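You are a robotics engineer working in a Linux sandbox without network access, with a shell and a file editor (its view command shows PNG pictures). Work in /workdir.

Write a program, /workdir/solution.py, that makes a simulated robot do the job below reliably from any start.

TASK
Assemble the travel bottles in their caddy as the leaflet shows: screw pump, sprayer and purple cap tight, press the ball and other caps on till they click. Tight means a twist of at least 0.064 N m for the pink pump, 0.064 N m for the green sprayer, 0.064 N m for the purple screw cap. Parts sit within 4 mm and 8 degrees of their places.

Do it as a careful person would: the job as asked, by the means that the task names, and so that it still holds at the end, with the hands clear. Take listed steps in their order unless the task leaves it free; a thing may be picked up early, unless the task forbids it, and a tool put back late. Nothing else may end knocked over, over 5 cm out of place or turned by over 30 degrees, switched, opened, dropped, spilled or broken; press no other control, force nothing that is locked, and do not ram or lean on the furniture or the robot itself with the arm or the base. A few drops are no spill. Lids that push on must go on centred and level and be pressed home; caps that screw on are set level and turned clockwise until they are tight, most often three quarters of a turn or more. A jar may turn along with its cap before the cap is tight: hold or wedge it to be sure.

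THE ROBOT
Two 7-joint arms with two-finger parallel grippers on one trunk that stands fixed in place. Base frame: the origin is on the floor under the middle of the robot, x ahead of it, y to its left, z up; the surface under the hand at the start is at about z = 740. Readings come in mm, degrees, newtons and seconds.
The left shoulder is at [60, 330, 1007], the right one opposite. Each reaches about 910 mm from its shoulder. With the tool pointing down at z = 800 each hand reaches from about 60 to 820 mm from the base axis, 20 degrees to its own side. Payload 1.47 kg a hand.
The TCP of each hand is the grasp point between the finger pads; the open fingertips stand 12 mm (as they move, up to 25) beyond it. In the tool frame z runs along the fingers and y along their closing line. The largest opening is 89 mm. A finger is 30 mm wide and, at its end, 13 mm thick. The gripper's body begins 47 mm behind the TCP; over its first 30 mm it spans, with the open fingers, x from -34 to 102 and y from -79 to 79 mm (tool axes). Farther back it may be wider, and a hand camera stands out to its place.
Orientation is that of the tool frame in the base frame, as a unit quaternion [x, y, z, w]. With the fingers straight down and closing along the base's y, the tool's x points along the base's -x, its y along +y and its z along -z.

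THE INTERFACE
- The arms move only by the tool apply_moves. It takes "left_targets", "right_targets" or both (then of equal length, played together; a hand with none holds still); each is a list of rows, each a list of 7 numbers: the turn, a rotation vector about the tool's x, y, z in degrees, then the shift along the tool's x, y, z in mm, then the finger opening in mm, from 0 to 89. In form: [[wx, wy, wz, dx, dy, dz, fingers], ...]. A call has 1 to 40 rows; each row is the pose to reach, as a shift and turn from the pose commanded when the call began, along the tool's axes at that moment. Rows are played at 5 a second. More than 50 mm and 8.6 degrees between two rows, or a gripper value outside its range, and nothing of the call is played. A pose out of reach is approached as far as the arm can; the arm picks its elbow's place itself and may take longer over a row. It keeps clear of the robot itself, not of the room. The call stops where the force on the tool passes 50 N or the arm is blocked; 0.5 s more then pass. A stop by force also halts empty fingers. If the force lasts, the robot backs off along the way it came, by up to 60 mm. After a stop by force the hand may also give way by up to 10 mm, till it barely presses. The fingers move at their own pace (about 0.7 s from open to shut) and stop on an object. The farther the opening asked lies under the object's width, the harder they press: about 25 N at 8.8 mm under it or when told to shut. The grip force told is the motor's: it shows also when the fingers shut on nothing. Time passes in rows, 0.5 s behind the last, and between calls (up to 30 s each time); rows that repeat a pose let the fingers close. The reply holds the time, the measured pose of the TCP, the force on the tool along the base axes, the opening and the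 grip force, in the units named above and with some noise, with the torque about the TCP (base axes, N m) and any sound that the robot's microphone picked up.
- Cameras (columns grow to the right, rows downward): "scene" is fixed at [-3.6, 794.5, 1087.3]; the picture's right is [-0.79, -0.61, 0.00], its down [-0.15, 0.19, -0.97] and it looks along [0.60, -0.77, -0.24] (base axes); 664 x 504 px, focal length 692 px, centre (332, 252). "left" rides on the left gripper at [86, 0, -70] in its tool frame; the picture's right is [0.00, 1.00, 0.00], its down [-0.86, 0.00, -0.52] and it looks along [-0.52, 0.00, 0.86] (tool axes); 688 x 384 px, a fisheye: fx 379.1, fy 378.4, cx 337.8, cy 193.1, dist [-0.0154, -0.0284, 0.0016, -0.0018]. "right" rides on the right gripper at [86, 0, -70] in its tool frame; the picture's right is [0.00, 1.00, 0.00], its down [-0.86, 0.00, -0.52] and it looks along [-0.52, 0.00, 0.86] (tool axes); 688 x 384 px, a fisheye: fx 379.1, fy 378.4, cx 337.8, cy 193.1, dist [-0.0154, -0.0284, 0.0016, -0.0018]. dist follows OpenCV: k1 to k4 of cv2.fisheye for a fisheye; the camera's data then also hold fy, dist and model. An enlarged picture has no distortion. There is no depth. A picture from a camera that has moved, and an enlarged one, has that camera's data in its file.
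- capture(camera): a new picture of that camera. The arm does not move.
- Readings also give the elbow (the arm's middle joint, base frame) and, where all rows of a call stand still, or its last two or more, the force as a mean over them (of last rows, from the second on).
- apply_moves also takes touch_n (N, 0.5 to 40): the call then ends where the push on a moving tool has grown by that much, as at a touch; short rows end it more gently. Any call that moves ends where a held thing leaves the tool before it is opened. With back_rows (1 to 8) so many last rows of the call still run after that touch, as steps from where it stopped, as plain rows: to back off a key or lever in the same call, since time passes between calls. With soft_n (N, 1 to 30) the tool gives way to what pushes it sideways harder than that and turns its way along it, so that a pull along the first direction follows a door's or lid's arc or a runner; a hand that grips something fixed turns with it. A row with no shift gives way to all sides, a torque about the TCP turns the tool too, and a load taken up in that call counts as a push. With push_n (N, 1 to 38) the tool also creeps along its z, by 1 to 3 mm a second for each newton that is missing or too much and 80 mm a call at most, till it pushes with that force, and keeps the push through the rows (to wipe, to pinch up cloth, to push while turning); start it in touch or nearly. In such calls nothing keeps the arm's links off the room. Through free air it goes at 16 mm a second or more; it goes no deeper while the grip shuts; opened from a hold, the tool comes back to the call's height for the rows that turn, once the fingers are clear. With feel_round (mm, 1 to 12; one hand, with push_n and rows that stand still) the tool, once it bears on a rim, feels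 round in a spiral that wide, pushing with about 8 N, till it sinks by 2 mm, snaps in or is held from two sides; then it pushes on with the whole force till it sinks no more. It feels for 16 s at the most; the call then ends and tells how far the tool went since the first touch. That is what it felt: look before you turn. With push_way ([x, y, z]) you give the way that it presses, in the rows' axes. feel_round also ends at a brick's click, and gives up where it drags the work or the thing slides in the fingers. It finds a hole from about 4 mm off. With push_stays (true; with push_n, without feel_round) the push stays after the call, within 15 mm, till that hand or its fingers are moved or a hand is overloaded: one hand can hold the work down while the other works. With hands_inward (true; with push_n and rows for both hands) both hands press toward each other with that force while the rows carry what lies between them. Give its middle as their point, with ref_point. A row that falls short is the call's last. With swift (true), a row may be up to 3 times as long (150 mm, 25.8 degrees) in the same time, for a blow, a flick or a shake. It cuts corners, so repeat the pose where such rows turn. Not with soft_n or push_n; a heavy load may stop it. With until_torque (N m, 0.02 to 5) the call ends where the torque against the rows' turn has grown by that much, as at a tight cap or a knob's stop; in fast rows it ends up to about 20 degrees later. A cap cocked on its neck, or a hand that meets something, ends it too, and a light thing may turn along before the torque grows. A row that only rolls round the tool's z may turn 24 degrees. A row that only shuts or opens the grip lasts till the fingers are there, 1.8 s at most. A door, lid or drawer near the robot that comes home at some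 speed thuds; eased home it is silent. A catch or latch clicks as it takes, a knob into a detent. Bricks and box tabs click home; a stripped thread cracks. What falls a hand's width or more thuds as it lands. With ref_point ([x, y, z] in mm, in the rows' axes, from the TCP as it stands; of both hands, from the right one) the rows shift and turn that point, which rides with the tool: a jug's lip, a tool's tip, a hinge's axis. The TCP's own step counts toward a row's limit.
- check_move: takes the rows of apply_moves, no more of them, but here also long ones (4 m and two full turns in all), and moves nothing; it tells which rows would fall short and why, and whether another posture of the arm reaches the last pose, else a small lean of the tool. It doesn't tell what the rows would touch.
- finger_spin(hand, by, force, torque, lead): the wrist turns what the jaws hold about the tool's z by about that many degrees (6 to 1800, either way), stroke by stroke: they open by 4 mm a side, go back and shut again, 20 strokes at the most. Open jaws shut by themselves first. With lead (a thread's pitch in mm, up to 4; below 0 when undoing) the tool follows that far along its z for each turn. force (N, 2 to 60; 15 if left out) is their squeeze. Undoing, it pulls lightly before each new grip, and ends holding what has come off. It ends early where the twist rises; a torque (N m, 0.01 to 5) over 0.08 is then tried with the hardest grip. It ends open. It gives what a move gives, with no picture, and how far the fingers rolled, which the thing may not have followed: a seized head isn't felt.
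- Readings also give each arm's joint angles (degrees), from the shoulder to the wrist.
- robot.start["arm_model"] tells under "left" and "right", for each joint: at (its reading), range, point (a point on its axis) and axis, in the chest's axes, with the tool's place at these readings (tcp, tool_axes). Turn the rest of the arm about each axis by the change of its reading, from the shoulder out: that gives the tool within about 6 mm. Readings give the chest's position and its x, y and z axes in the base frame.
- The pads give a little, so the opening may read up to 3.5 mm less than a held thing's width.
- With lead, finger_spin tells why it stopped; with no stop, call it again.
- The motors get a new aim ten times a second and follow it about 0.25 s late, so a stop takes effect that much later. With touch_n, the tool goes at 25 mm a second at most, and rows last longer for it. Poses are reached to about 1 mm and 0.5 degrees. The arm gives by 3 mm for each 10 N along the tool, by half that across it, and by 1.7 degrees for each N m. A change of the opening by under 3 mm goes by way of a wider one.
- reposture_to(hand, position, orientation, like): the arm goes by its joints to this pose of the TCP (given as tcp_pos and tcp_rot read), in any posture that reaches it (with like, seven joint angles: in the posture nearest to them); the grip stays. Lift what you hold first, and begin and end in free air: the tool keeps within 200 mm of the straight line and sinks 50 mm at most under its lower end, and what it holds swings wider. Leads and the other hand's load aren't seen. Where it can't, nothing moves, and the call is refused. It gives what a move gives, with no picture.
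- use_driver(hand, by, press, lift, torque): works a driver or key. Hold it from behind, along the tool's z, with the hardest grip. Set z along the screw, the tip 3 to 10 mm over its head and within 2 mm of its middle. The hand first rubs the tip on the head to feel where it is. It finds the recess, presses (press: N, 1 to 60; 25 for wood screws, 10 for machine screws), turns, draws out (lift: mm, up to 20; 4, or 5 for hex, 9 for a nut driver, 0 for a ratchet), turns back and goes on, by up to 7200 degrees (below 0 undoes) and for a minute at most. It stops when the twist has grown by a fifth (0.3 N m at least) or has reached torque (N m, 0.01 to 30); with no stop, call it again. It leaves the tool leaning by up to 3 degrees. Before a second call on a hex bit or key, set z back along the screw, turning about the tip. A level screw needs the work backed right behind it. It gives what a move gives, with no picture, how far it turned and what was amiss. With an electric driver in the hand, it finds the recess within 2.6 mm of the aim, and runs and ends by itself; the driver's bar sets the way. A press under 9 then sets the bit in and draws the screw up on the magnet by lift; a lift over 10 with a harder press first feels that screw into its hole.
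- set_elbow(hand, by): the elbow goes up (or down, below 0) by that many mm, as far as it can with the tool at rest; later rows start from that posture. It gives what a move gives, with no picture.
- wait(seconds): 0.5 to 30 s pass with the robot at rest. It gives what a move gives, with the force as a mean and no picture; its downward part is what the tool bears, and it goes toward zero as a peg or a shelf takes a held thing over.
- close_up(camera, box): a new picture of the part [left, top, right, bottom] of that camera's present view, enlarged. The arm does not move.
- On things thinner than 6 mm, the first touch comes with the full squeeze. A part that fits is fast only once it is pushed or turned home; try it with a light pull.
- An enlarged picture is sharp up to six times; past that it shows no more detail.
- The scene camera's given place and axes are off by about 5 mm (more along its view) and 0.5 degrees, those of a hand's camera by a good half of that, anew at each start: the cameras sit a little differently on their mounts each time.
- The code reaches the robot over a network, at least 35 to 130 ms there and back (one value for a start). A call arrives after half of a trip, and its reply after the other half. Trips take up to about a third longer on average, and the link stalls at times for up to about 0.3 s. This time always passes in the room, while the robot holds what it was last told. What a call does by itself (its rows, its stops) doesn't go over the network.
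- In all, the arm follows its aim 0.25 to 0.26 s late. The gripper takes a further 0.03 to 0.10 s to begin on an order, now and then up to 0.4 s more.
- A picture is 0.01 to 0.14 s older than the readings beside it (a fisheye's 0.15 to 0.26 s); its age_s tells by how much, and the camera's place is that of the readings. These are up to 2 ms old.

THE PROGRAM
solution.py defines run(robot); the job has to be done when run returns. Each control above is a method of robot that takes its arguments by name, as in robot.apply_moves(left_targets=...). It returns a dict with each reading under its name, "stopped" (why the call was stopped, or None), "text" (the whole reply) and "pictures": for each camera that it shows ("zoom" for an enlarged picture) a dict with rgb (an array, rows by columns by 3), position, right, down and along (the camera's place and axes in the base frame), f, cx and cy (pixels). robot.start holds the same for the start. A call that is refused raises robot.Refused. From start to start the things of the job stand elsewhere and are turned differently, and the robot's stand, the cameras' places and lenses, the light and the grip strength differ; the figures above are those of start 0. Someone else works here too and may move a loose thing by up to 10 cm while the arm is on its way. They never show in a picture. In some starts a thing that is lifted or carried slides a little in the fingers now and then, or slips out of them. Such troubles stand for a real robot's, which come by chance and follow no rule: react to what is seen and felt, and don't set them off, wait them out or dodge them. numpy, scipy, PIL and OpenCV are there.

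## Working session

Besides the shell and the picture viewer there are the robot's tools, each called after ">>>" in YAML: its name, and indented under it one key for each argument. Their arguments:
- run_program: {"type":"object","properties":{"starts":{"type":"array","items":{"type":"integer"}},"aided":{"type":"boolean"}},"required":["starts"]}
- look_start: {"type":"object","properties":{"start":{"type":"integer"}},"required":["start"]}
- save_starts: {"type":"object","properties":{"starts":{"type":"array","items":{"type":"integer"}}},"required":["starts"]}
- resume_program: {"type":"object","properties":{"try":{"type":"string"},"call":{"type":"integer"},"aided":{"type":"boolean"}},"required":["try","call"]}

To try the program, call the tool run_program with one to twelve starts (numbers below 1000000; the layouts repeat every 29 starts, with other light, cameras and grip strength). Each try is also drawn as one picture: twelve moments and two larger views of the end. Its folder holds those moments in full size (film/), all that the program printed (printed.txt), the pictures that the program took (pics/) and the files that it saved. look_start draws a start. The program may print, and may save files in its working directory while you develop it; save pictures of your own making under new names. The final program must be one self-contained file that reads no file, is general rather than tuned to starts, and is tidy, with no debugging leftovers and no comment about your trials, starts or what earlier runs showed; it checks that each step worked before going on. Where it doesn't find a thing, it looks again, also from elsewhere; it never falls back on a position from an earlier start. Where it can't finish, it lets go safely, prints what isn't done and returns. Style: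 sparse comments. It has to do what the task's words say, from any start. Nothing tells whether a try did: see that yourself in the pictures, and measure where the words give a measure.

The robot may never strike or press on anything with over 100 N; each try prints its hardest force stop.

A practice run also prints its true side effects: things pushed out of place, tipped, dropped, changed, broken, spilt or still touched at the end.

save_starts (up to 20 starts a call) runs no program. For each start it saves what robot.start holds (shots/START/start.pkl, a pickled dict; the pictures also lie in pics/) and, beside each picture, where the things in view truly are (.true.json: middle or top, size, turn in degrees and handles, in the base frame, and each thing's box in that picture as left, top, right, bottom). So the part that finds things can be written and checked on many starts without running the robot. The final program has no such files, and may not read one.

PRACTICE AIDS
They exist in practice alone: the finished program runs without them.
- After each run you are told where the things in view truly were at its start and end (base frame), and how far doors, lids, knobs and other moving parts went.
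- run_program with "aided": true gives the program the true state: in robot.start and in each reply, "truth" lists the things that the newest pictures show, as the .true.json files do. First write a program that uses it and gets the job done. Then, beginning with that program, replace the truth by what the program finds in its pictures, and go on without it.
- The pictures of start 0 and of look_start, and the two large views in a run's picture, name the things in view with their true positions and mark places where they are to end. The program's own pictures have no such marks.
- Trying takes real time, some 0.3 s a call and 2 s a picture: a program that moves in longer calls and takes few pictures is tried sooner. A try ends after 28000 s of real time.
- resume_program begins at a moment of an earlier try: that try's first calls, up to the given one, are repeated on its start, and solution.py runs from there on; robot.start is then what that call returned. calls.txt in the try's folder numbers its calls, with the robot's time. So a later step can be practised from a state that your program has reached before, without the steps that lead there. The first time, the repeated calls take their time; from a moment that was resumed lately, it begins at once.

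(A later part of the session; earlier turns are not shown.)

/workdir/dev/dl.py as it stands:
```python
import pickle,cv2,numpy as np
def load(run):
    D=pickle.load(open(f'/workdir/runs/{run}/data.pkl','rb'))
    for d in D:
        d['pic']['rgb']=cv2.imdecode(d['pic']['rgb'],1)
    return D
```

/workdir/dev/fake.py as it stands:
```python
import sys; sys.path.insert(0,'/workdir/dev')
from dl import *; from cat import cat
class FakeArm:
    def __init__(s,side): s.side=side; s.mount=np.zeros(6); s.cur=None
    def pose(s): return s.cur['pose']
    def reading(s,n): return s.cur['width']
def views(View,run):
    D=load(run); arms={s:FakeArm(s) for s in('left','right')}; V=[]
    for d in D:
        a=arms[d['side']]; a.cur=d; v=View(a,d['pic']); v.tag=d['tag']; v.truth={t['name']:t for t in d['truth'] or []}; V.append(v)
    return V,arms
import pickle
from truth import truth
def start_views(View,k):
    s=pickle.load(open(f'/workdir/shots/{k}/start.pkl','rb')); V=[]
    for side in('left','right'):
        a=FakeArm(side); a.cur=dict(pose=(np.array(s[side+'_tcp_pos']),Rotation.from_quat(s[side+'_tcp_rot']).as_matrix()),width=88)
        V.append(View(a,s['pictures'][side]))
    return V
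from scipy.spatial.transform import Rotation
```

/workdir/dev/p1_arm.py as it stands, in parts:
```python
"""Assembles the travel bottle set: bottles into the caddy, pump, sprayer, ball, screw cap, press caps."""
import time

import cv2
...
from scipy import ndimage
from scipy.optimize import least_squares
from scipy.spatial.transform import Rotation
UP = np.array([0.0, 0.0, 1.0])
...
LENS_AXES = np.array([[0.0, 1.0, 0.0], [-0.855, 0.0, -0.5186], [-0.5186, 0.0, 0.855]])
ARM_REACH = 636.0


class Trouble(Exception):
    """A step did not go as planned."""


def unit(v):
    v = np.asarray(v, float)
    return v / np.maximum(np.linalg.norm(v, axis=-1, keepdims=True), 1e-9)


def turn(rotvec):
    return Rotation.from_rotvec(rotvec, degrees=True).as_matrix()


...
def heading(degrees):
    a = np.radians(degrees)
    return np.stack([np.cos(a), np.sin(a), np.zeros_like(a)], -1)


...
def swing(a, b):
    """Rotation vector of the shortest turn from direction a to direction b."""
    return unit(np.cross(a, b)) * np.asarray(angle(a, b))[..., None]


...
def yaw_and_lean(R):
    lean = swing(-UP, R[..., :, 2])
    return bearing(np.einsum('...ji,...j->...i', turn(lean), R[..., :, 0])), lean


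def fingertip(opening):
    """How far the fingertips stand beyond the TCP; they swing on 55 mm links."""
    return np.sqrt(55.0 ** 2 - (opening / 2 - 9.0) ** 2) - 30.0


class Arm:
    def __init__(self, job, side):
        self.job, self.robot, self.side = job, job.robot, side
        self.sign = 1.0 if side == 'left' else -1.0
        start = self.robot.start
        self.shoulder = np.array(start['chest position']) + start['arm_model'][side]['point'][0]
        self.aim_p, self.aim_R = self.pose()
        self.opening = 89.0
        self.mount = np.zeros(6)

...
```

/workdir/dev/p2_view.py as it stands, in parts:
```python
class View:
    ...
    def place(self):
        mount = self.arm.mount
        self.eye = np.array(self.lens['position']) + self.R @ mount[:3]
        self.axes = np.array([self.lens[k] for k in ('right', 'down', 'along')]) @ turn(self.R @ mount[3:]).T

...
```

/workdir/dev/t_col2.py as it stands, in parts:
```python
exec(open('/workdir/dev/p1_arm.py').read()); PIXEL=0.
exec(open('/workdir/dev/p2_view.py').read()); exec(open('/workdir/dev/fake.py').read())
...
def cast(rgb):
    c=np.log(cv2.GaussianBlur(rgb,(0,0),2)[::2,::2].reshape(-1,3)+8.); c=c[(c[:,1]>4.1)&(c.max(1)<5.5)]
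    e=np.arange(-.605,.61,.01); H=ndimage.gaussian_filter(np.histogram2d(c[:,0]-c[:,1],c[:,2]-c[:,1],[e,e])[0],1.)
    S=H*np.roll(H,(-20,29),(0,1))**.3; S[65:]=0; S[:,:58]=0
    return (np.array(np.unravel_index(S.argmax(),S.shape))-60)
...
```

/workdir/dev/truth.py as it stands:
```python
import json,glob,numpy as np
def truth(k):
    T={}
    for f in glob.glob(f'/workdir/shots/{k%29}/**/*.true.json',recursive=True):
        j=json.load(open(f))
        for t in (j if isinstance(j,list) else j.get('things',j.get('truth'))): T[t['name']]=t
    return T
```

```bash
cd /workdir && sed -i 's/^from scipy.optimize import least_squares/from scipy.optimize import least_squares\nfrom scipy.spatial import ConvexHull/' dev/p1_arm.py && cat > dev/p2_shapes.py <<'E'


class Solid:
    """A convex piece of a thing. The colours 'dark' and 'light' stand for flat marks such as a mouth or a rim."""

    def __init__(self, colour, corners):
        self.colour, self.corners = colour, np.array(corners, float)
        self.planes = np.unique(ConvexHull(self.corners).equations.round(4), axis=0)
        self.low, self.high = self.corners.min(0), self.corners.max(0)

    def gap(self, points, far):
        """Distance of points from the piece, up to far; negative inside."""
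        gaps = np.full(points.shape[:-1], far, np.float32)
        near = ((points > self.low - far) & (points < self.high + far)).all(-1)
        gaps[near] = np.minimum((points[near] @ self.planes[:, :3].T + self.planes[:, 3]).max(-1), far)
        return gaps

    def hit(self, eye, rays):
        rate = rays @ self.planes[:, :3].T + 1e-12
        t = -(self.planes[:, :3] @ eye + self.planes[:, 3]) / rate
        enter, leave = np.where(rate < 0, t, 0.0).max(-1), np.where(rate > 0, t, np.inf).min(-1)
        return np.where(enter < leave, enter, np.inf)

    def outline(self, eye, spacing):
        """Points of the silhouette as seen from eye, and their outward normals."""
        d = self.corners - eye
        along = unit(unit(d).mean(0))
        a = unit(cross(along, np.array([0.31, 0.83, 0.46])))
        flat = d @ np.array([a, cross(along, a)]).T / np.maximum(d @ along, 1.0)[:, None]
        order = cv2.convexHull(flat.astype(np.float32), returnPoints=False)[:, 0]
        start, edge = d[order], d[np.roll(order, -1)] - d[order]
        normal = cross(edge, start)
        length = np.linalg.norm(normal, axis=1) / np.linalg.norm(start, axis=1)
        normal = unit(normal) * np.sign(-normal @ along)[:, None]
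        ends = np.cumsum(length)
        count = int(ends[-1] / spacing) + 4
        s = (np.arange(count) + 0.5) * ends[-1] / count
        k = np.searchsorted(ends, s)
        return eye + start[k] + edge[k] * (1 - (ends[k] - s) / length[k])[:, None], normal[k]


def round_solid(colour, *rings, at=(0.0, 0.0)):
    circle = heading(np.arange(0.0, 360.0, 15.0)) * 1.005
    return Solid(colour, np.concatenate([circle * r + [*at, z] for z, r in rings]))


def disc(colour, z, r, at=(0.0, 0.0)):
    return round_solid(colour, (z - 0.05, r), (z + 0.05, r), at=at)


def box(colour, xs, ys, zs):
    return Solid(colour, [(x, y, z) for x in xs for y in ys for z in zs])


def rounded_rectangle(half_x, half_y, radius, z):
    directions = heading(np.arange(11.25, 360.0, 22.5))
    return np.sign(directions) * [half_x - radius, half_y - radius, 0] + directions * radius + z * UP


class Thing:
    """A rigid thing; p and R place its own frame, whose z is up when it stands as it should."""

    def __init__(self, name, solids, spacing=2.5):
        self.name, self.solids, self.spacing = name, solids, spacing
        self.body = [s for s in solids if s.colour not in ('dark', 'light')]
        self.corners = np.concatenate([s.corners for s in self.body])
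        self.middle = (self.corners.min(0) + self.corners.max(0)) / 2
        self.size = np.linalg.norm(self.corners - self.middle, axis=1).max()
        self.p, self.R = None, np.eye(3)

    @property
    def axis(self):
        return self.R[:, 2]

    @property
    def centre(self):
        return self.point(self.middle)

    def point(self, local):
        return self.p + np.asarray(local, float) @ self.R.T

    def local(self, points):
        return (points - self.p) @ self.R

    def at(self, p, R):
        twin = copy.copy(self)
        twin.p, twin.R = np.array(p, float), R
        return twin

    def gap(self, points, far=20.0):
        local = self.local(points)
        return np.min([s.gap(local, far) for s in self.body], 0)

    def hides(self, eye, points):
        rays, d = points - eye, self.centre - eye
        if np.linalg.norm(cross(unit(rays), d), axis=-1).min(initial=np.inf) > self.size:
            return np.zeros(len(points), bool)
        return np.min([s.hit(self.local(eye), rays @ self.R) for s in self.body], 0) < 0.99

    def outline(self, view, others=()):
        """The edges that show in a view: points, outward normals and the colour inside."""
        eye = self.local(view.eye)
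        pieces = [s.outline(eye, self.spacing) for s in self.solids]
        points, normals = (np.concatenate(column) for column in zip(*pieces))
        colours = np.repeat([LAYERS.index(s.colour) for s in self.solids], [len(p) for p, _ in pieces])
        rays = points + 0.8 * normals - eye
        shown = np.ones(len(points), bool)
        for solid in self.body:
            t = solid.hit(eye, rays)
            shown &= np.where(colours == LAYERS.index(solid.colour), np.isinf(t), t > 1 - 2.5 / np.linalg.norm(eye))
        points, normals = self.point(points), normals @ self.R.T
        shown &= view.clear(points)
        for other in others:
            shown[shown] = ~other.hides(view.eye, (points + 0.8 * normals)[shown])
        return points[shown], normals[shown], colours[shown]
E
cat > dev/p3_view.py <<'E'


class View:
    """One picture of a hand camera."""

    def __init__(self, arm, picture):
        self.arm, self.rgb = arm, picture['rgb']
        self.given_eye = np.array(picture['position'])
        self.given_axes = np.array([picture[k] for k in ('right', 'down', 'along')])
        self.p, self.R = arm.pose()
        self.focal = np.array([picture['f'], picture.get('fy', picture['f'])])
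        self.centre = np.array([picture['cx'], picture['cy']]) - PIXEL
        self.dist = np.array(picture['dist'], float) if picture.get('model') == 'fisheye' else None
        self.layers = {}
        self.place()
        self.mask = np.zeros(self.rgb.shape[:2], np.uint8)
        self.mask[4:-4, 4:-4] = 255
        for corners in finger_boxes(arm.reading('width')):
            uv = self.project(self.p + corners @ self.R.T).clip(-5000, 5000).astype(np.int32)
            cv2.fillConvexPoly(self.mask, cv2.convexHull(uv), 0)

    def place(self):
        self.eye = self.given_eye + self.R @ self.arm.mount[:3]
        self.axes = self.given_axes @ turn(self.R @ self.arm.mount[3:]).T

    def project(self, points):
        v = (points - self.eye) @ self.axes.T
        if self.dist is None:
            return v[..., :2] / np.maximum(v[..., 2:], 1e-3) * self.focal + self.centre
        r = np.hypot(v[..., 0], v[..., 1]) + 1e-9
        t = np.minimum(np.arctan2(r, v[..., 2]), 1.25)
        return v[..., :2] * (t * np.polyval([*self.dist[::-1], 1.0], t * t) / r)[..., None] * self.focal + self.centre

    def ground(self, pixels, z):
        q = (np.asarray(pixels, float) - self.centre) / self.focal
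        if self.dist is not None:
            q = cv2.fisheye.undistortPoints(q.reshape(-1, 1, 2), np.eye(3), self.dist).reshape(q.shape)
        d = np.concatenate([q, np.ones_like(q[..., :1])], -1) @ self.axes
        return self.eye + d * (z - self.eye[2]) / np.minimum(d[..., 2:], -1e-3)

    def pixel_size(self, point):
        return np.linalg.norm(point - self.eye) / self.focal[0]

    def sample(self, image, points):
        uv = self.project(points).astype(np.float32).reshape(-1, 2)
        padded = np.resize(uv, (len(uv) // 512 + 1, 512, 2))
        values = cv2.remap(image, padded, None, cv2.INTER_LINEAR, borderMode=cv2.BORDER_REPLICATE)
        return values.ravel()[:len(uv)].reshape(points.shape[:-1])

    def clear(self, points):
        return self.sample(self.mask, points) > 250

    def logs(self):
        return np.log(cv2.GaussianBlur(self.rgb.astype(np.float32), (0, 0), 0.7) + 8.0)

    def layer(self, colour):
        """Each pixel's share of a colour, or its darkness or lightness, from 0 to 255."""
        if colour not in self.layers:
            logs = self.logs()
            if colour in ('dark', 'light'):
                share = (logs.mean(-1) - 2.6) / 3.0
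                share = share if colour == 'light' else 1 - share
            else:
                chroma = logs[..., ::2] - logs[..., 1:2] - self.arm.cast.astype(np.float32)
                own = np.array(CHROMA[colour], np.float32)
                rivals = [np.array(c, np.float32) for name, c in CHROMA.items()
                          if name not in (colour, 'lilac') and {name, colour} != {'lilac', 'purple'}]
                share = 2 * np.min([(chroma - c) @ ((own - c) / np.sum((own - c) ** 2)) for c in rivals], 0) - 0.5
            self.layers[colour] = (share.clip(0, 1) * 255).astype(np.uint8)
        return self.layers[colour]

    def share(self, colour, points):
        return self.sample(self.layer(colour), points) / (50.0 if colour in ('dark', 'light') else 255.0)

    def shares(self, colours, points):
        """Like share, with a layer's number for each entry of the first axis."""
        values = np.zeros(points.shape[:-1], np.float32)
        for k in np.unique(colours):
            values[colours == k] = self.share(LAYERS[k], points[colours == k])
        return values


def finger_boxes(opening):
    tip, w = fingertip(opening), opening / 2
    spans = ((16.0, (w - 0.5, w + 15.0), (tip - 42.0, tip + 1.0)), (14.0, (w, w + 36.0), (-48.0, tip - 30.0)))
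    return [np.array([(x, side * y, z) for x in (-half, half) for y in ys for z in zs])
            for half, ys, zs in spans for side in (-1, 1)]


def colour_cast(views):
    """The camera's chroma of white, from the blue felt and the table in its pictures."""
    logs = np.concatenate([v.logs()[::3, ::3].reshape(-1, 3) for v in views])
    logs = logs[(logs[:, 1] > 4.1) & (logs.max(1) < 5.5)]
    edges = np.arange(-0.605, 0.61, 0.01)
    counts = ndimage.gaussian_filter(np.histogram2d(*(logs[:, ::2] - logs[:, 1:2]).T, [edges, edges])[0], 1.0)
    both = (counts * np.roll(counts, (-20, 29), (0, 1)) ** 0.3)[35:59, 63:85]
    felt = np.array(np.unravel_index(both.argmax(), both.shape)) + [-25, 3]
    return felt / 100.0 - CHROMA['felt']


def felt_matches(views, board):
    """Pixel pairs that show the same spot of the felt in two views."""
    grid = board.point(np.stack([*np.mgrid[-300:300, -160:160], np.zeros((600, 320))], -1))
    maps = []
    for view in views:
        light = view.sample(view.logs().mean(-1), grid)
        felt = (ndimage.uniform_filter(view.share('felt', grid), 5) > 0.5) & view.clear(grid)
        maps.append((cv2.GaussianBlur(light, (0, 0), 0.8) - cv2.GaussianBlur(light, (0, 0), 3.0),
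                     cv2.erode(felt.astype(np.uint8), np.ones((37, 37)))))
    matches = []
    for i, j in zip(*np.triu_indices(len(views), 1)):
        spots = np.argwhere((maps[i][1] & maps[j][1])[34:-34:16, 34:-34:16]) * 16 + 34
        pairs = []
        for r, c in spots[::len(spots) // 30 + 1]:
            fit = cv2.matchTemplate(maps[j][0][r - 34:r + 35, c - 34:c + 35], maps[i][0][r - 16:r + 17, c - 16:c + 17],
                                    cv2.TM_CCOEFF_NORMED)
            a, b = np.unravel_index(fit.argmax(), fit.shape)
            if fit[a, b] > 0.45 and 0 < a < 36 and 0 < b < 36:
                shift = [a - 18 + peak(*fit[a - 1:a + 2, b]), b - 18 + peak(*fit[a, b - 1:b + 2]), 0]
                pairs.append((grid[r, c], grid[r, c] + board.R @ shift))
        if pairs:
            pairs = np.array(pairs)
            matches.append((views[i], views[i].project(pairs[:, 0]), views[j], views[j].project(pairs[:, 1])))
    return matches


def peak(before, top, after):
    return (after - before) / np.maximum(2 * (2 * top - before - after), 1e-6)


def calibrate(arms, views, board):
    """Finds how the cameras really sit on the hands, and the height of the felt."""
    matches = felt_matches(views, board)
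    height = board.p[2]

    def misses(x):
        for arm, mount in zip(arms, x[:-1].reshape(-1, 6)):
            arm.mount = mount * [1, 1, 1, 0.1, 0.1, 0.1]
        for view in views:
            view.place()
        gaps = [(a.ground(u, height + x[-1]) - b.ground(v, height + x[-1]))[:, :2].ravel() for a, u, b, v in matches]
        return np.concatenate(gaps + [0.1 * x])

    best = least_squares(misses, np.zeros(6 * len(arms) + 1), loss='soft_l1', f_scale=0.3, max_nfev=30).x
    misses(best)
    board.p[2] = height + best[-1]


def edges(thing, view, reach, others=()):
    """For each edge point of the thing: the offset to the best edge in the picture, and that edge's contrast."""
    points, normals, colours = thing.outline(view, others)
    if not len(points):
        return points, normals, np.zeros(0), np.zeros(0)
    step = reach / 8
    wide = int(np.clip(np.ceil(2.5 * view.pixel_size(thing.centre) / step), 3, 24))
    offsets = (np.arange(-9 - wide, 9 + wide) + 0.5) * step
    sums = np.pad(view.shares(colours, points[:, None] + offsets[:, None] * normals[:, None]), ((0, 0), (1, 0))).cumsum(1)
    contrast = (2 * sums[:, wide:-wide] - sums[:, :-2 * wide] - sums[:, 2 * wide:]) / wide
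    k = (contrast * (1 - 0.3 * np.linspace(-1, 1, 19) ** 2))[:, 1:-1].argmax(1) + 1
    before, top, after = (contrast[np.arange(len(k)), k + d] for d in (-1, 0, 1))
    return points, normals, (k - 9 + peak(before, top, after).clip(-1, 1)) * step, top.clip(0, 1)


def fit(thing, views, reaches=(6, 4, 2.5, 1.5), shift=10.0, twist=15.0, others=()):
    """Moves the thing onto its edges in the views. shift and twist: how far it may be off, along and about x, y, z."""
    loose = np.concatenate([np.broadcast_to(shift, 3), np.radians(np.broadcast_to(twist, 3)), [0.25]])
    moved = np.zeros(7)
    for reach in reaches:
        centre = thing.centre
        found = [edges(thing, view, reach, others) for view in views]
        points, normals, offset, contrast = (np.concatenate(column) for column in zip(*found))
        noise = np.concatenate([np.full(len(f[0]), 0.3 + v.pixel_size(centre)) for f, v in zip(found, views)])
        rows = np.column_stack([normals, cross(points - centre, normals), np.ones(len(points))])
        step, moved[6] = np.zeros(7), 0.0
        for tolerance in (1.0, 0.5, 0.3):
            weight = (contrast / noise) ** 2 / (1 + ((offset - rows @ step) / (tolerance * reach)) ** 2)
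            step = np.linalg.solve((rows.T * weight) @ rows + np.diag(loose ** -2.0),
                                   (rows.T * weight) @ offset - moved / loose ** 2)
        moved += step
        rotation = turn(np.degrees(step[3:6]))
        thing.p, thing.R = centre + step[:3] + rotation @ (thing.p - centre), rotation @ thing.R
    return likeness(thing, views, others)


def likeness(thing, views, others=(), reach=1.0):
    """How well the thing's edges show where it is thought to be, from 0 to 1."""
    contrast = np.concatenate([edges(thing, view, reach, others)[3] for view in views] + [np.zeros(8)])
    return contrast.mean()


def sweep(thing, views, turns, shifts, blur, keep=1):
    """The best of many placings of the thing: turned to each of turns about its centre, then shifted."""
    centre, tried = thing.centre, []
    for R in turns:
        twin = thing.at(centre - R @ thing.middle, R)
        twin.spacing = thing.spacing * 2.5
        total, count = np.zeros(len(shifts)), 8
        for view in views:
            points, normals, colours = twin.outline(view)
            probes = points[:, None, None] + shifts[:, None] + np.array([[-blur], [blur]]) * normals[:, None, None]
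            values = view.shares(colours, probes)
            total, count = total + (values[..., 0] - values[..., 1]).clip(-0.3, 1).sum(0), count + len(points)
        tried.append((total.max() / count, thing.at(twin.p + shifts[total.argmax()], R)))
    return [twin for _, twin in sorted(tried, key=lambda pair: -pair[0])[:keep]]


def lattice(half, step, heights=(0.0,)):
    line = np.arange(-half, half + 0.1, step)
    return np.array([(x, y, z) for x in line for y in line for z in heights])
E
python3 - <<'E'
import re
s=open('/workdir/dev/p1_arm.py').read()
s=s.replace("import time\n","import copy\nimport time\n")
s=s.replace("ARM_REACH = 636.0\n","""ARM_REACH = 636.0
PIXEL = 0.0

# log(red / green) and log(blue / green), with white at zero
CHROMA = {'white': (0.0, 0.0), 'felt': (-0.11, 0.14), 'wood': (0.10, -0.16), 'pink': (0.44, 0.17),
          'green': (-0.42, -0.15), 'purple': (0.16, 0.40), 'lilac': (0.11, 0.26)}
LAYERS = [*CHROMA, 'dark', 'light']
""")
s=s.replace("def turn(rotvec)","""def cross(a, b):
    return a[..., [1, 2, 0]] * b[..., [2, 0, 1]] - a[..., [2, 0, 1]] * b[..., [1, 2, 0]]


def turn(rotvec)""")
s=s.replace("unit(np.cross(a, b))","unit(cross(a, b))").replace("self.mount = np.zeros(6)","self.mount, self.cast = np.zeros(6), np.zeros(2)")
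open('/workdir/dev/p1_arm.py','w').write(s)
E
rm dev/p2_view.py
cat > dev/p4_things.py <<'E'


def make_board():
    return Thing('board', [box('felt', (-277.0, 277.0), (-137.0, 137.0), (-0.2, 0.0))], 12.0)


def make_rack():
    return Thing('rack', [box('white', (-95.5, 95.5), (-28, 28), (0, 4)), box('wood', (-44, 88), (-20, 20), (60, 64)),
                          box('wood', (-44, -38), (-20, 20), (4, 60)), box('wood', (82, 88), (-20, 20), (4, 60)),
                          round_solid('wood', (4, 10), (17, 10), at=(-75.5, 0))], 4.0)


def make_leaflet():
    return Thing('leaflet', [Solid('white', [(x, y, z) for y in (-210, 210) for x, z in ((0, 0), (96, 265), (192, 0))])], 12.0)


def make_basket():
    return Thing('basket', [Solid('white', np.concatenate([rounded_rectangle(145, 115, 25, 0),
                                                           rounded_rectangle(155, 125, 30, 90)])),
                            round_solid('lilac', (80, 95), (120, 80), (148, 40), at=(22, 8))], 12.0)


def make_shirt():
    return Thing('shirt', [box('lilac', (-186, 186), (-143, 143), (0, 30))], 12.0)


def make_caddy():
    solids = [box('white', (-28, 28), (-92, 92), (0, 4))]
    for colour, y in CUPS.items():
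        pass
    return Thing('caddy', solids)
E
cat > dev/ex.py <<'E'
import sys,time,glob
for f in sorted(glob.glob('/workdir/dev/p[1-9]_*.py')): exec(compile(open(f).read(),f,'exec'))
exec(open('/workdir/dev/fake.py').read())
np.set_printoptions(precision=2,suppress=True,linewidth=200)
def draw(v,things,scale=1,others=(),crop=None,size=None):
    im=cv2.resize(v.rgb[...,::-1],None,fx=scale,fy=scale,interpolation=cv2.INTER_CUBIC)
    for t in things:
        P,N,C=t.outline(v,others)
        for u in v.project(P): cv2.circle(im,tuple((((u+.5)*scale-.5)*16).astype(int).tolist()),14,(0,0,255) if 'pink' not in t.name else (0,255,255),-1,cv2.LINE_AA,4)
    if crop is not None:
        c=((v.project(crop[0])+.5)*scale); h=int(crop[1]/v.pixel_size(crop[0])*scale)
        im=cv2.getRectSubPix(im,(2*h,2*h),(float(c[0]),float(c[1])))
        if size: im=cv2.resize(im,(size,size),interpolation=cv2.INTER_AREA if 2*h>size else cv2.INTER_CUBIC)
    return im
def prep(run):
    V,arms=views(View,run); T={}
    for v in V: T.update(v.truth)
    S=[v for v in V if v.tag in('survey','start')]
    for a in arms.values(): a.cast=colour_cast([v for v in S if v.arm is a])
    b=T['blue felt board']; board=make_board().at([*b['centre'][:2],748],turn([0,0,b['yaw']]))
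    calibrate(list(arms.values()),S,board)
    for v in V: v.place()
    return V,S,arms,T,board
E
cat > dev/t1.py <<'E'
exec(open('/workdir/dev/ex.py').read())
for PIXEL in (0.,.5):
  for r in (29,31,32,35):
    t=time.time(); V,S,arms,T,board=prep(f'013_start{r}'); t1=time.time(); p0=board.p.copy()
    sc=fit(board,S,shift=(10,10,.01),twist=(.01,.01,5))
    print(r,'%.1f %.1f'%(t1-t,time.time()-t1),[a.mount for a in arms.values()],p0[2],board.p-p0,sc,[a.cast for a in arms.values()])
B=board.p*[1,1,0]
r=T['wooden pump rack']; k=T['white washing basket']; s=T['folded lilac t-shirt']
th=[board,make_rack().at([*r['centre'][:2],748],turn([0,0,r['yaw']])),make_leaflet().at(B+[224,0,740],np.eye(3)),make_basket().at([*k['centre'][:2],740],np.eye(3)),make_shirt().at([*s['centre'][:2],740],np.eye(3))]
cat('/workdir/dev/v.png',[draw(v,th) for v in S],3,1)
E
python3 dev/t1.py
```

```text
29 3.3 0.1 [array([-1.06, -0.51,  1.13,  0.15, -0.29, -0.02]), array([ 0.41,  4.13, -0.04,  0.25, -0.41, -0.01])] 747.8108639741691 [ 0.15  0.41 -0.  ] 0.26206720963748203 [array([-0.03, -0.04]), array([-0.02, -0.03])]
31 2.9 0.1 [array([-0.93,  1.41, -3.07, -0.08, -0.53,  0.04]), array([ 2.33, -1.32, -6.73,  0.15, -0.18, -0.01])] 747.7371358000814 [-1.51  2.8  -0.  ] 0.36723332872367587 [array([ 0.04, -0.07]), array([ 0.02, -0.06])]
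32 2.5 0.1 [array([ 2.  , -0.99,  2.77, -0.23,  0.02, -0.16]), array([-2.1 , -1.07,  3.01,  0.04,  0.12, -0.17])] 746.1875297090513 [-0.21 -0.31 -0.  ] 0.26831666061389386 [array([ 0.01, -0.02]), array([ 0.02, -0.03])]
35 3.0 0.1 [array([ 1.02, -0.7 , -0.85,  0.35, -0.04, -0.18]), array([ 0.77, -1.48,  3.14, -0.12,  0.02, -0.26])] 746.1740629697425 [ 1.67 -0.63 -0.  ] 0.3407646989764193 [array([-0.04, -0.03]), array([ 0.02, -0.04])]
29 3.0 0.1 [array([-0.95, -0.37,  1.18,  0.23, -0.22,  0.02]), array([ 0.66,  4.22,  0.11,  0.33, -0.37,  0.03])] 747.8284488426257 [ 0.17  0.41 -0.  ] 0.26479137365101524 [array([-0.03, -0.04]), array([-0.02, -0.03])]
31 3.2 0.1 [array([-0.89,  1.47, -3.09, -0.  , -0.46,  0.08]), array([ 2.67, -1.36, -6.54,  0.21, -0.14,  0.03])] 747.753961242707 [-1.47  2.7  -0.  ] 0.36516100030574494 [array([ 0.04, -0.07]), array([ 0.02, -0.06])]
32 2.8 0.1 [array([ 2.05, -0.92,  2.76, -0.15,  0.1 , -0.12]), array([-1.95, -1.06,  3.16,  0.12,  0.17, -0.13])] 746.1843252371522 [-0.19 -0.3  -0.  ] 0.26767486319108014 [array([ 0.01, -0.02]), array([ 0.02, -0.03])]
35 2.6 0.1 [array([ 1.24, -0.55, -0.74,  0.43,  0.01, -0.14]), array([ 0.92, -1.4 ,  3.29, -0.04,  0.09, -0.21])] 746.1453476460196 [ 1.69 -0.66 -0.  ] 0.34347623116415243 [array([-0.04, -0.03]), array([ 0.02, -0.04])]
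```

View /workdir/dev/v.png

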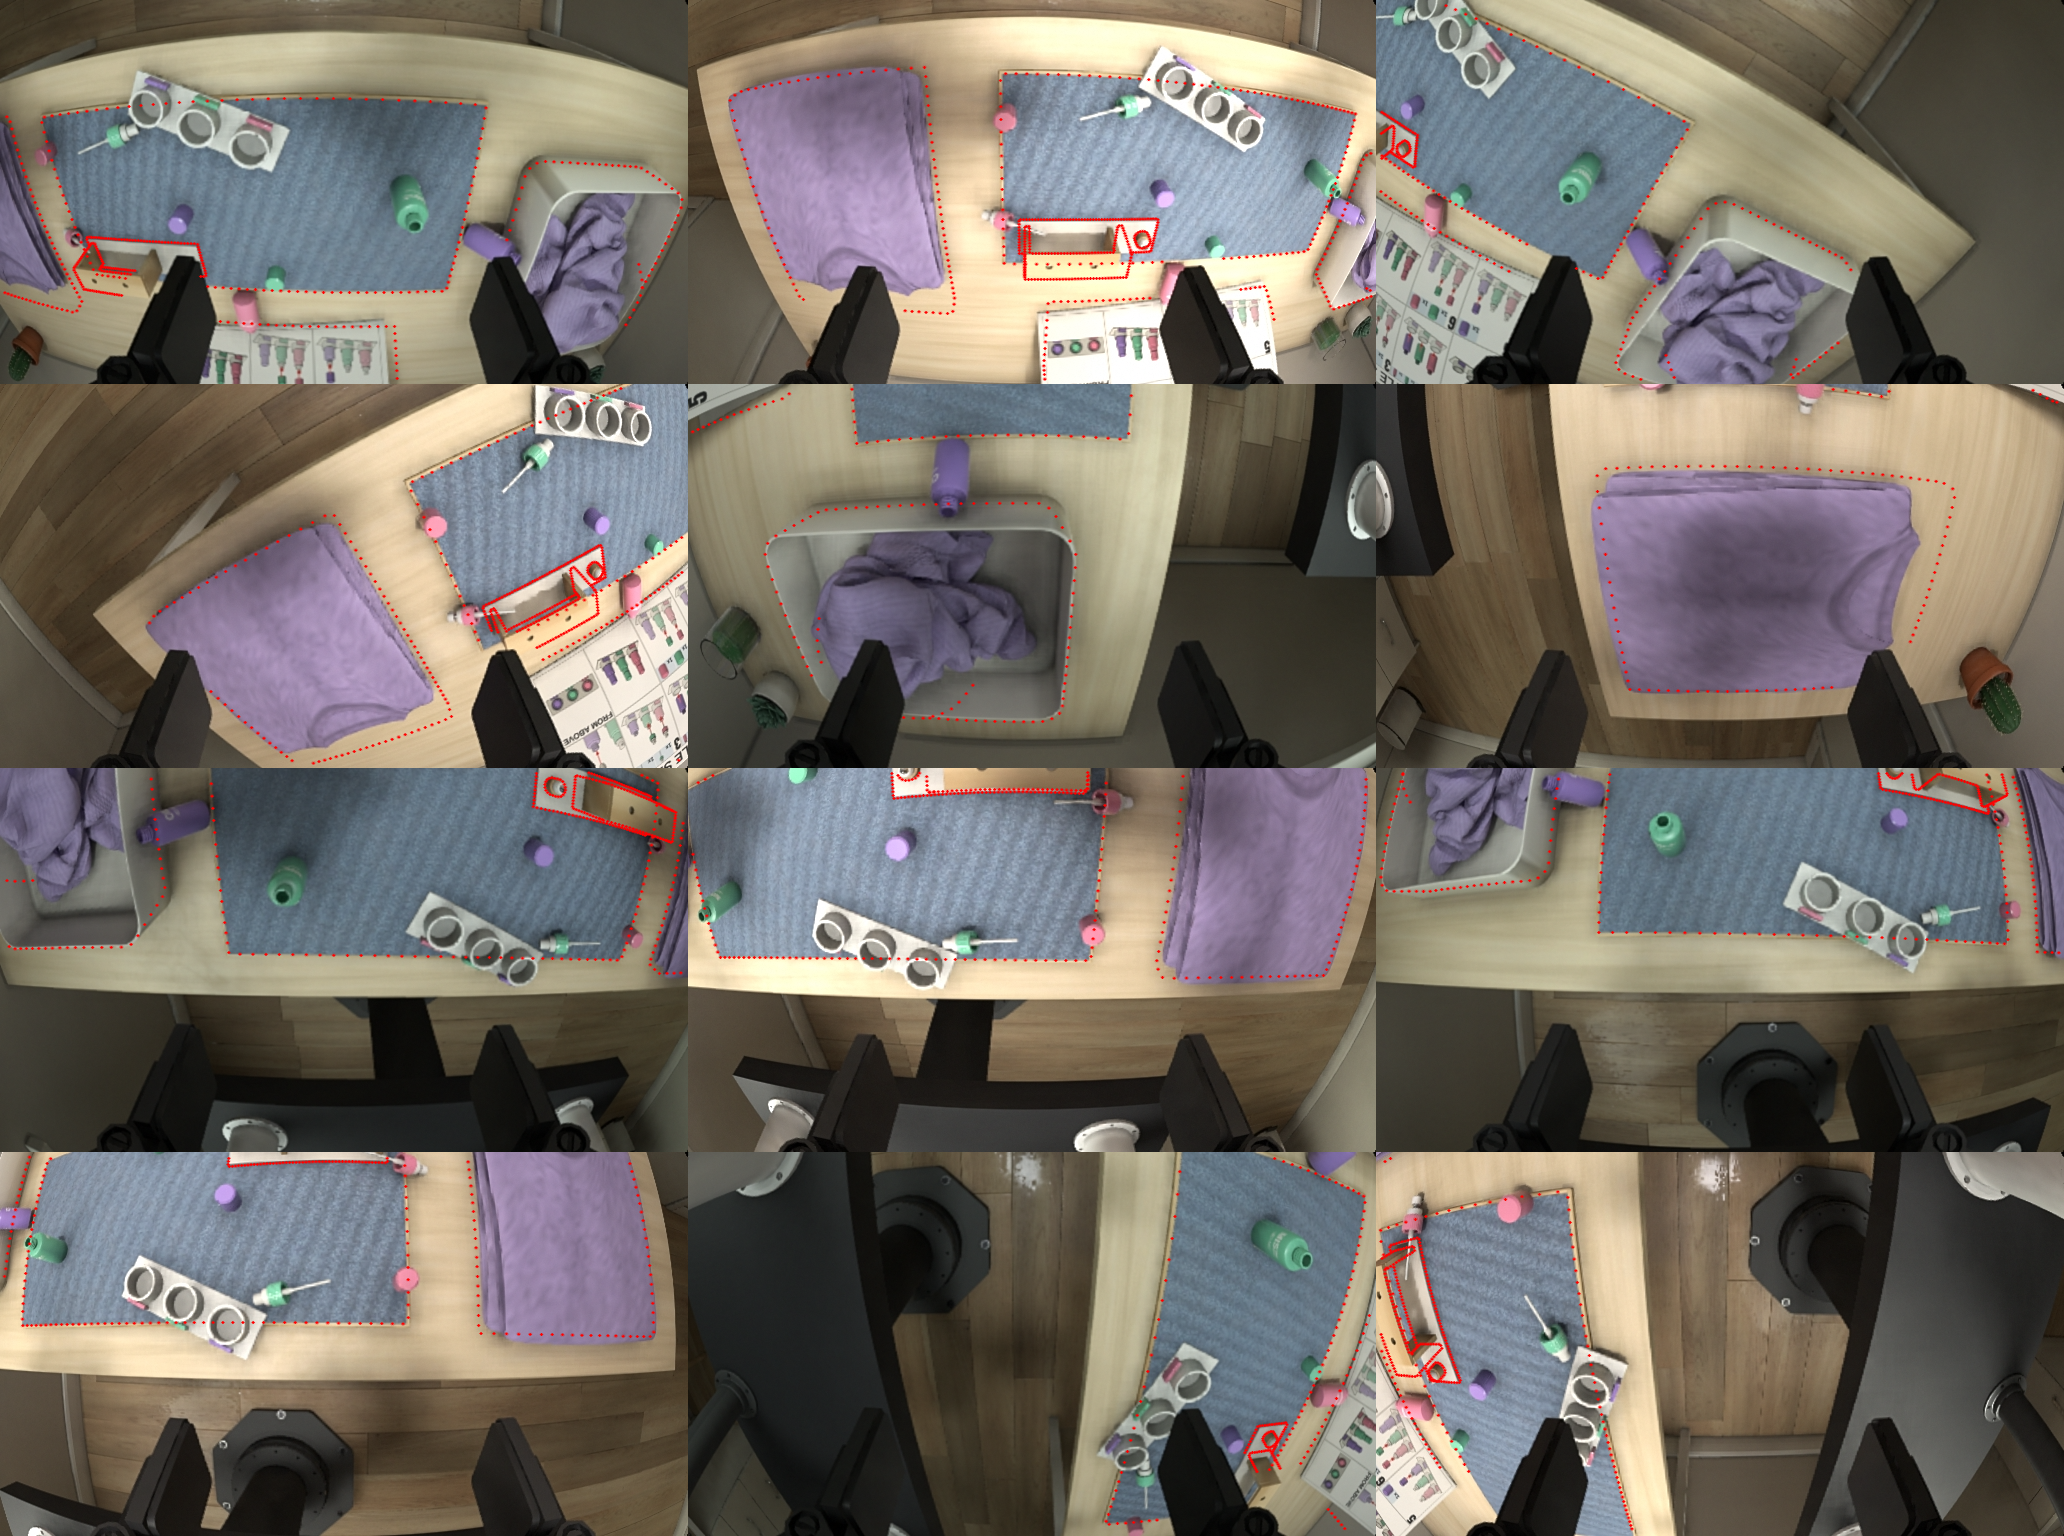

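```bash
cd /workdir && cat > dev/t2.py <<'E'
exec(open('/workdir/dev/ex.py').read())
for r in (29,31,32,35):
    V,S,arms,T,board=prep(f'013_start{r}'); board.p[2]=748
    A=list(arms.values())
    for name,W in (('survey',S),('all',V)):
      M=felt_matches(W,board)
      f0=[v.focal.copy() for v in W]; c0=[v.centre.copy() for v in W]; d0=[None if v.dist is None else v.dist.copy() for v in W]
      def res(x,mode):
        for a,m in zip(A,x[:12].reshape(2,6)): a.mount=m*[1,1,1,.1,.1,.1]
        for v,f,c,d in zip(W,f0,c0,d0):
            e=x[13:21].reshape(2,4)[A.index(v.arm)]*('lens' in mode)
            v.focal=f*(1+e[0]*.002); v.centre=c+e[1:3]*f/379
            if d is not None: v.dist=d+[e[3]*.003,0,0,0]
            v.place()
        h=748+x[12]*('h' in mode)
        return np.concatenate([(a.ground(u,h)-b.ground(w,h))[:,:2].ravel() for a,u,b,w in M]+[.05*x])
      for mode in ('','h','lens h'):
        x=least_squares(res,np.zeros(21),args=(mode,),loss='soft_l1',f_scale=.3,max_nfev=15).x; e=res(x,mode)[:-21]
        print(r,name,mode.ljust(6),len(e)//2,x[:6],x[6:12],x[12:13],x[13:] if 'lens' in mode else '',np.percentile(abs(e),[50,90]))
      res(np.r_[x[:12],np.zeros(9)],'')
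E
python3 dev/t2.py
```

```text
29 survey        1304 [-1.15 -0.48  0.94  1.53 -2.72 -0.17] [ 0.5   4.15 -0.2   2.53 -4.24 -0.05] [0.]  [0.16 0.44]
29 survey h      1304 [-1.14 -0.49  1.11  1.52 -2.75 -0.19] [ 0.47  4.13 -0.03  2.51 -4.23 -0.06] [-0.18]  [0.16 0.44]
29 survey lens h 1304 [-0.62 -0.55  0.15  0.89 -3.7  -0.54] [ 2.21  4.41 -1.39  3.5  -4.99  0.51] [-0.23] [ 1.42  0.42  0.65 -0.48  2.69 -0.51 -0.15 -1.17] [0.15 0.39]
29 all        4258 [-1.09 -1.9   0.93  0.03 -2.73 -0.8 ] [ 0.88  3.62 -0.1   2.1  -4.75 -0.08] [0.]  [0.24 0.71]
29 all h      4258 [-1.07 -1.96  1.24 -0.03 -2.8  -0.84] [ 0.85  3.59  0.21  2.08 -4.76 -0.1 ] [-0.31]  [0.24 0.71]
29 all lens h 4258 [-1.18 -1.95  1.77  1.48 -2.72  0.02] [ 1.58  3.73  0.01  3.23 -4.79  0.52] [-0.41] [-0.29 -1.13 -0.19 -0.43  1.2  -0.68 -0.35 -0.73] [0.22 0.66]
31 survey        1071 [-0.9   1.56 -3.29 -0.6  -5.32  0.49] [ 2.51 -1.2  -6.98  1.52 -1.97 -0.02] [0.]  [0.22 0.63]
31 survey h      1071 [-0.96  1.56 -3.02 -0.59 -5.26  0.44] [ 2.42 -1.25 -6.72  1.5  -1.88 -0.04] [-0.3]  [0.22 0.63]
31 survey lens h 1071 [ 0.24  1.33 -4.26 -3.26 -5.55 -0.74] [ 3.59 -1.12 -8.    0.   -3.15 -0.81] [-0.27] [ 2.26  1.71 -0.2  -0.92  2.49  1.16  0.36 -1.22] [0.2  0.56]
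31 all        3373 [-0.75  0.58 -2.86 -1.79 -5.73  0.28] [ 2.66 -1.24 -6.95  1.45 -2.15  0.02] [0.]  [0.29 0.75]
31 all h      3373 [-0.77  0.53 -2.6  -1.84 -5.74  0.24] [ 2.59 -1.26 -6.71  1.45 -2.09 -0.  ] [-0.26]  [0.28 0.74]
31 all lens h 3373 [-1.11  0.52 -1.75  0.49 -3.96  1.51] [ 3.24 -1.37 -7.07  0.27 -2.54 -0.6 ] [-0.29] [-0.76 -1.77 -1.3  -1.07  1.4   0.78 -0.09 -0.93] [0.26 0.68]
32 survey        1283 [ 2.21 -1.06  0.98 -2.35  0.18 -1.59] [-2.   -0.88  1.1   0.68  1.24 -1.74] [0.]  [0.36 0.93]
32 survey h      1283 [ 1.95 -1.04  2.71 -2.33  0.34 -1.6 ] [-2.18 -1.09  2.95  0.44  1.27 -1.74] [-1.82]  [0.23 0.74]
32 survey lens h 1283 [ 1.9  -1.17  3.11 -2.34 -0.01 -1.63] [-2.9  -1.18  3.81  0.5   2.   -1.78] [-1.79] [-0.07 -0.1   0.08 -0.42 -1.41 -0.09 -0.29  0.57] [0.23 0.72]
32 all        2574 [ 2.56 -1.67  0.8  -2.82 -0.01 -2.12] [-1.16 -2.14  2.01 -0.59 -0.09 -1.76] [0.]  [0.44 1.05]
32 all h      2574 [ 2.35 -1.69  2.53 -2.85  0.05 -2.1 ] [-1.29 -2.11  3.8  -0.61 -0.14 -1.77] [-1.76]  [0.35 0.94]
32 all lens h 2574 [ 3.49 -1.68  1.75 -1.75  0.02 -1.44] [-1.63 -2.02  4.29  0.07  2.72 -1.61] [-1.86] [ 2.28 -0.85 -0.45 -1.52 -0.8  -0.37 -1.74  0.2 ] [0.3  0.83]
35 survey        1312 [ 0.34 -0.89 -2.99  3.24  0.83 -1.89] [ 0.87 -1.37  1.25 -1.06  0.42 -2.5 ] [0.]  [0.36 0.89]
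35 survey h      1312 [ 0.92 -0.71 -0.92  3.45 -0.25 -1.86] [ 0.75 -1.53  3.1  -1.22  0.27 -2.57] [-1.8]  [0.27 0.66]
35 survey lens h 1312 [-0.97 -0.69  1.24  3.6  -0.06 -1.79] [ 0.13 -1.71  3.64 -2.73  1.01 -3.42] [-1.58] [-3.52 -0.1   0.24  1.23 -1.05  0.97 -0.28  0.38] [0.25 0.59]
35 all        3528 [ 1.55 -2.25 -2.46  2.12 -0.76 -2.51] [ 2.16 -2.11  1.71 -1.66 -1.21 -2.8 ] [0.]  [0.44 1.03]
35 all h      3528 [ 1.65 -2.37 -0.78  2.03 -1.17 -2.54] [ 2.17 -2.05  3.4  -1.64 -1.51 -2.86] [-1.57]  [0.37 0.95]
35 all lens h 3528 [ 1.91 -2.18 -0.72  3.7  -0.25 -1.46] [ 1.45 -2.09  4.79 -3.96  1.82 -4.37] [-1.69] [ 0.76 -1.1  -0.76 -0.85 -0.88  1.73 -1.96 -0.23] [0.32 0.84]
```

```bash
cd /workdir && cat > dev/t3.py <<'E'
exec(open('/workdir/dev/ex.py').read())
for r in (32,35):
    V,S,arms,T,board=prep(f'013_start{r}'); board.p[2]=748
    A=list(arms.values()); W=V
    M=felt_matches(W,board); n=len(W)
    e0=[v.given_eye.copy() for v in W]
    def res(x):
        for a,m in zip(A,x[:12].reshape(2,6)): a.mount=m*[1,1,1,.1,.1,.1]
        for v,e,d in zip(W,e0,x[12:].reshape(n,3)): v.given_eye=e+d; v.place()
        return np.concatenate([(a.ground(u,748)-b.ground(w,748))[:,:2].ravel() for a,u,b,w in M]+[.05*x[:12],.3*x[12:]])
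    x=least_squares(res,np.zeros(12+3*n),loss='soft_l1',f_scale=.3,max_nfev=8).x; e=res(x)[:-len(x)]
    print(r,x[:6],x[6:12],np.percentile(abs(e),[50,90]))
    for v,d in zip(W,x[12:].reshape(n,3)):
        c=sum(len(u) for a,u,b,w in M if v in(a,b))
        if c>30: print(v.arm.side,v.tag[:12].ljust(12),v.p.round(),yaw_and_lean(v.R)[0].round(),c,d)
E
time python3 dev/t3.py
```

```text
32 [ 2.51 -1.04  0.84 -2.1  -0.32 -0.9 ] [-1.43 -1.6   1.03  0.2   1.48 -1.49] [0.1  0.29]
left start        [ 428.  175. 1076.] 180.0 400 [0.27 0.64 0.08]
right start        [ 364. -143. 1083.] -180.0 400 [0.62 0.6  0.24]
left survey       [ 400.  300. 1060.] -150.0 319 [ 0.13  0.46 -0.14]
right survey       [ 398. -302. 1060.] 150.0 340 [ 0.67 -0.22  0.01]
left survey       [ 599.  172. 1061.] -0.0 392 [ 0.13 -0.    0.03]
right survey       [ 599. -173. 1060.] -0.0 388 [-0.62  0.04  0.63]
left survey       [ 401.  169. 1061.] 0.0 402 [ 0.83 -0.7   0.95]
right survey       [ 399. -172. 1060.] 0.0 407 [ 0.09 -0.43 -0.38]
left survey       [326. 200. 999.] 90.0 359 [ 0.18  0.27 -0.43]
right survey       [ 330. -199. 1002.] -90.0 357 [-0.86  0.74  0.39]
left green spraye [640. 100. 903.] -91.0 69 [ 0.16 -0.15 -0.14]
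left pink bottle  [324.  97. 901.] -111.0 43 [ 0.71 -0.58  0.02]
left pink bottle  [279. 136. 890.] -161.0 113 [-0.18 -0.02 -0.25]
right green bottle [ 492. -268.  907.] 78.0 93 [-0.7  -0.16  0.04]
right green bottle [ 427. -277.  889.] 128.0 90 [-0.22 -0.33 -0.11]
right purple screw [ 330. -226.  904.] 91.0 46 [-0.27  0.   -0.05]
right purple screw [ 272. -248.  889.] 141.0 57 [-0.42 -0.24 -0.36]
right white roller [569. -72. 907.] 96.0 108 [-0.66  0.36 -0.09]
right white roller [ 516. -103.  891.] 147.0 68 [ 0.   -0.18 -0.15]
right white bottle [355. -68. 906.] 112.0 272 [-0.54  0.08 -0.38]
right white bottle [ 310. -104.  890.] 162.0 314 [ 0.06 -0.46 -0.5 ]
right pink pump    [626. -16. 903.] 99.0 34 [-0.43  0.85 -0.23]
35 [ 1.3  -1.58 -2.16  2.7  -0.59 -1.08] [ 1.4  -1.58  1.75 -1.25 -0.02 -2.04] [0.08 0.23]
left start        [ 438.  149. 1045.] 180.0 515 [0.53 0.62 0.42]
right start        [ 451. -221. 1093.] 180.0 485 [0.26 0.53 0.12]
left survey       [ 400.  299. 1060.] -150.0 466 [0.26 0.54 0.85]
right survey       [ 400. -300. 1060.] 150.0 440 [0.25 0.06 0.17]
left survey       [ 560.  330. 1039.] -90.0 93 [-0.69  0.62  0.08]
left survey       [ 600.  170. 1060.] 0.0 463 [ 0.29 -0.39  0.37]
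right survey       [ 600. -171. 1061.] 0.0 484 [-0.77  0.21  0.28]
left survey       [ 401.  171. 1059.] 0.0 445 [ 0.67 -0.84  0.72]
right survey       [ 400. -172. 1060.] -0.0 472 [0.04 0.1  0.18]
left survey       [ 330.  199. 1001.] 90.0 397 [ 0.5   0.03 -0.07]
right survey       [ 330. -199. 1000.] -90.0 376 [-0.79  0.54  0.23]
left green travel [566. 222. 904.] -82.0 207 [ 0.74 -0.26  0.26]
left green travel [506. 235. 890.] -132.0 166 [ 0.4  -0.33  0.07]
left green bottle [664.  80. 906.] -92.0 195 [ 0.26 -0.17 -0.56]
left green bottle [607. 101. 890.] -143.0 97 [ 0.27 -0.73  0.18]
left white bottle [482.   1. 904.] -108.0 316 [ 0.54 -0.44  0.02]
left white bottle [435.  37. 890.] -158.0 374 [ 0.31 -0.73 -0.01]
right pink bottle  [ 506. -243.  906.] 81.0 75 [-0.52 -0.09 -0.11]
right pink bottle  [ 447. -255.  890.] 131.0 96 [-0.05 -0.02 -0.03]
right pink pump    [ 646. -237.  905.] 79.0 43 [-0.26  0.22  0.03]
right pink pump    [ 586. -246.  890.] 129.0 42 [-0.78 -0.   -0.35]
right green spraye [ 493. -123.  905.] 96.0 173 [-0.26 -0.04 -0.22]
right green spraye [ 438. -148.  890.] 146.0 181 [-0.57  0.17 -0.58]
right white roller [657. -68. 905.] 94.0 78 [-0.38  0.42  0.14]
right white roller [603. -92. 890.] 144.0 47 [-0.53  0.78 -0.21]
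right purple screw [604. -47. 904.] 98.0 216 [-0.63  0.28 -0.77]
right purple screw [550. -74. 891.] 148.0 215 [-0.31 -0.03 -0.54]
real	0m54.487s
user	0m58.117s
sys	0m1.351s
```

```bash
cd /workdir && cat > dev/t3.py <<'E'
exec(open('/workdir/dev/ex.py').read())
for r in (29,31,32,35):
    V,S,arms,T,board=prep(f'013_start{r}'); board.p[2]=748
    A=list(arms.values()); W=V
    M=felt_matches(W,board); n=len(W)
    e0=[v.given_eye.copy() for v in W]; a0=[v.given_axes.copy() for v in W]
    def res(x,mode):
        for a,m in zip(A,x[:12].reshape(2,6)): a.mount=m*[1,1,1,.1,.1,.1]
        for v,e,ax in zip(W,e0,a0):
            b=x[12:18].copy()
            if mode=='plane': b[[0,1,5]]=0
            elif v.arm.side=='left': b=b*[0,0,1,1,1,0]
            else: b=x[18:24]
            Q=turn(b[3:]*.1); v.given_eye=Q@(e-board.p)+board.p+b[:3]; v.given_axes=ax@Q.T; v.place()
        return np.concatenate([(a.ground(u,748)-b.ground(w,748))[:,:2].ravel() for a,u,b,w in M]+[.05*x])
    for mode in('plane','arms'):
        x=least_squares(res,np.zeros(24),args=(mode,),loss='soft_l1',f_scale=.3,max_nfev=8).x; e=res(x,mode)[:-len(x)]
        print(r,mode,x[:6],x[6:12],x[12:18],x[18:],np.percentile(abs(e),[50,90]))
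E
time python3 dev/t3.py
```

```text
29 plane [-1.06 -1.93  1.23 -0.   -2.82 -0.83] [ 0.84  3.55  0.19  2.03 -4.75 -0.13] [-0.   -0.    0.28  0.06  0.28  0.  ] [0. 0. 0. 0. 0. 0.] [0.23 0.7 ]
29 arms [-0.95 -1.78  1.14  0.1  -3.01 -0.58] [ 1.    3.59  0.38  1.94 -4.98  0.3 ] [-0.   -0.    0.11  0.15  0.29 -0.  ] [-0.41 -0.08  0.48 -0.15  0.02 -0.21] [0.23 0.65]
31 plane [-1.94  0.38 -0.85 -1.68 -4.1  -0.1 ] [ 1.74 -0.89 -4.92  1.83 -1.19  0.21] [-0.    0.    2.27 -0.08  0.06  0.  ] [0. 0. 0. 0. 0. 0.] [0.43 0.98]
31 arms [-0.71  0.58 -2.65 -1.81 -5.83  0.37] [ 2.83 -1.18 -7.2   1.43 -2.18  0.18] [-0.   -0.    0.2  -0.22  0.09 -0.  ] [-0.07 -0.16 -0.07 -0.24 -0.48 -0.43] [0.28 0.76]
32 plane [ 2.61 -1.75  2.54 -2.9  -0.3  -2.12] [-1.42 -2.05  3.66 -0.51  0.05 -1.78] [-0.    0.    1.73  0.57 -0.44  0.  ] [0. 0. 0. 0. 0. 0.] [0.35 0.95]
32 arms [ 2.25 -1.53  2.9  -2.66 -0.17 -2.25] [-1.67 -2.11  4.25 -0.83  0.06 -1.08] [-0.    0.    1.51  0.14  0.31  0.  ] [-0.29  0.83  1.92  0.47  0.52  1.83] [0.28 0.86]
35 plane [ 1.72 -2.25 -0.73  2.15 -1.26 -2.4 ] [ 2.22 -2.08  3.48 -1.66 -1.58 -2.91] [ 0.    0.    1.62 -0.19  0.65  0.  ] [0. 0. 0. 0. 0. 0.] [0.37 0.97]
35 arms [ 1.27 -1.85 -0.46  2.45 -1.08 -2.18] [ 1.5  -1.83  5.11 -1.78 -1.18 -1.46] [-0.    0.    1.26 -0.33  0.63  0.  ] [-0.99  1.31  2.66  0.02  0.49  2.16] [0.27 0.69]
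real	1m14.042s
user	1m22.510s
sys	0m1.731s
```

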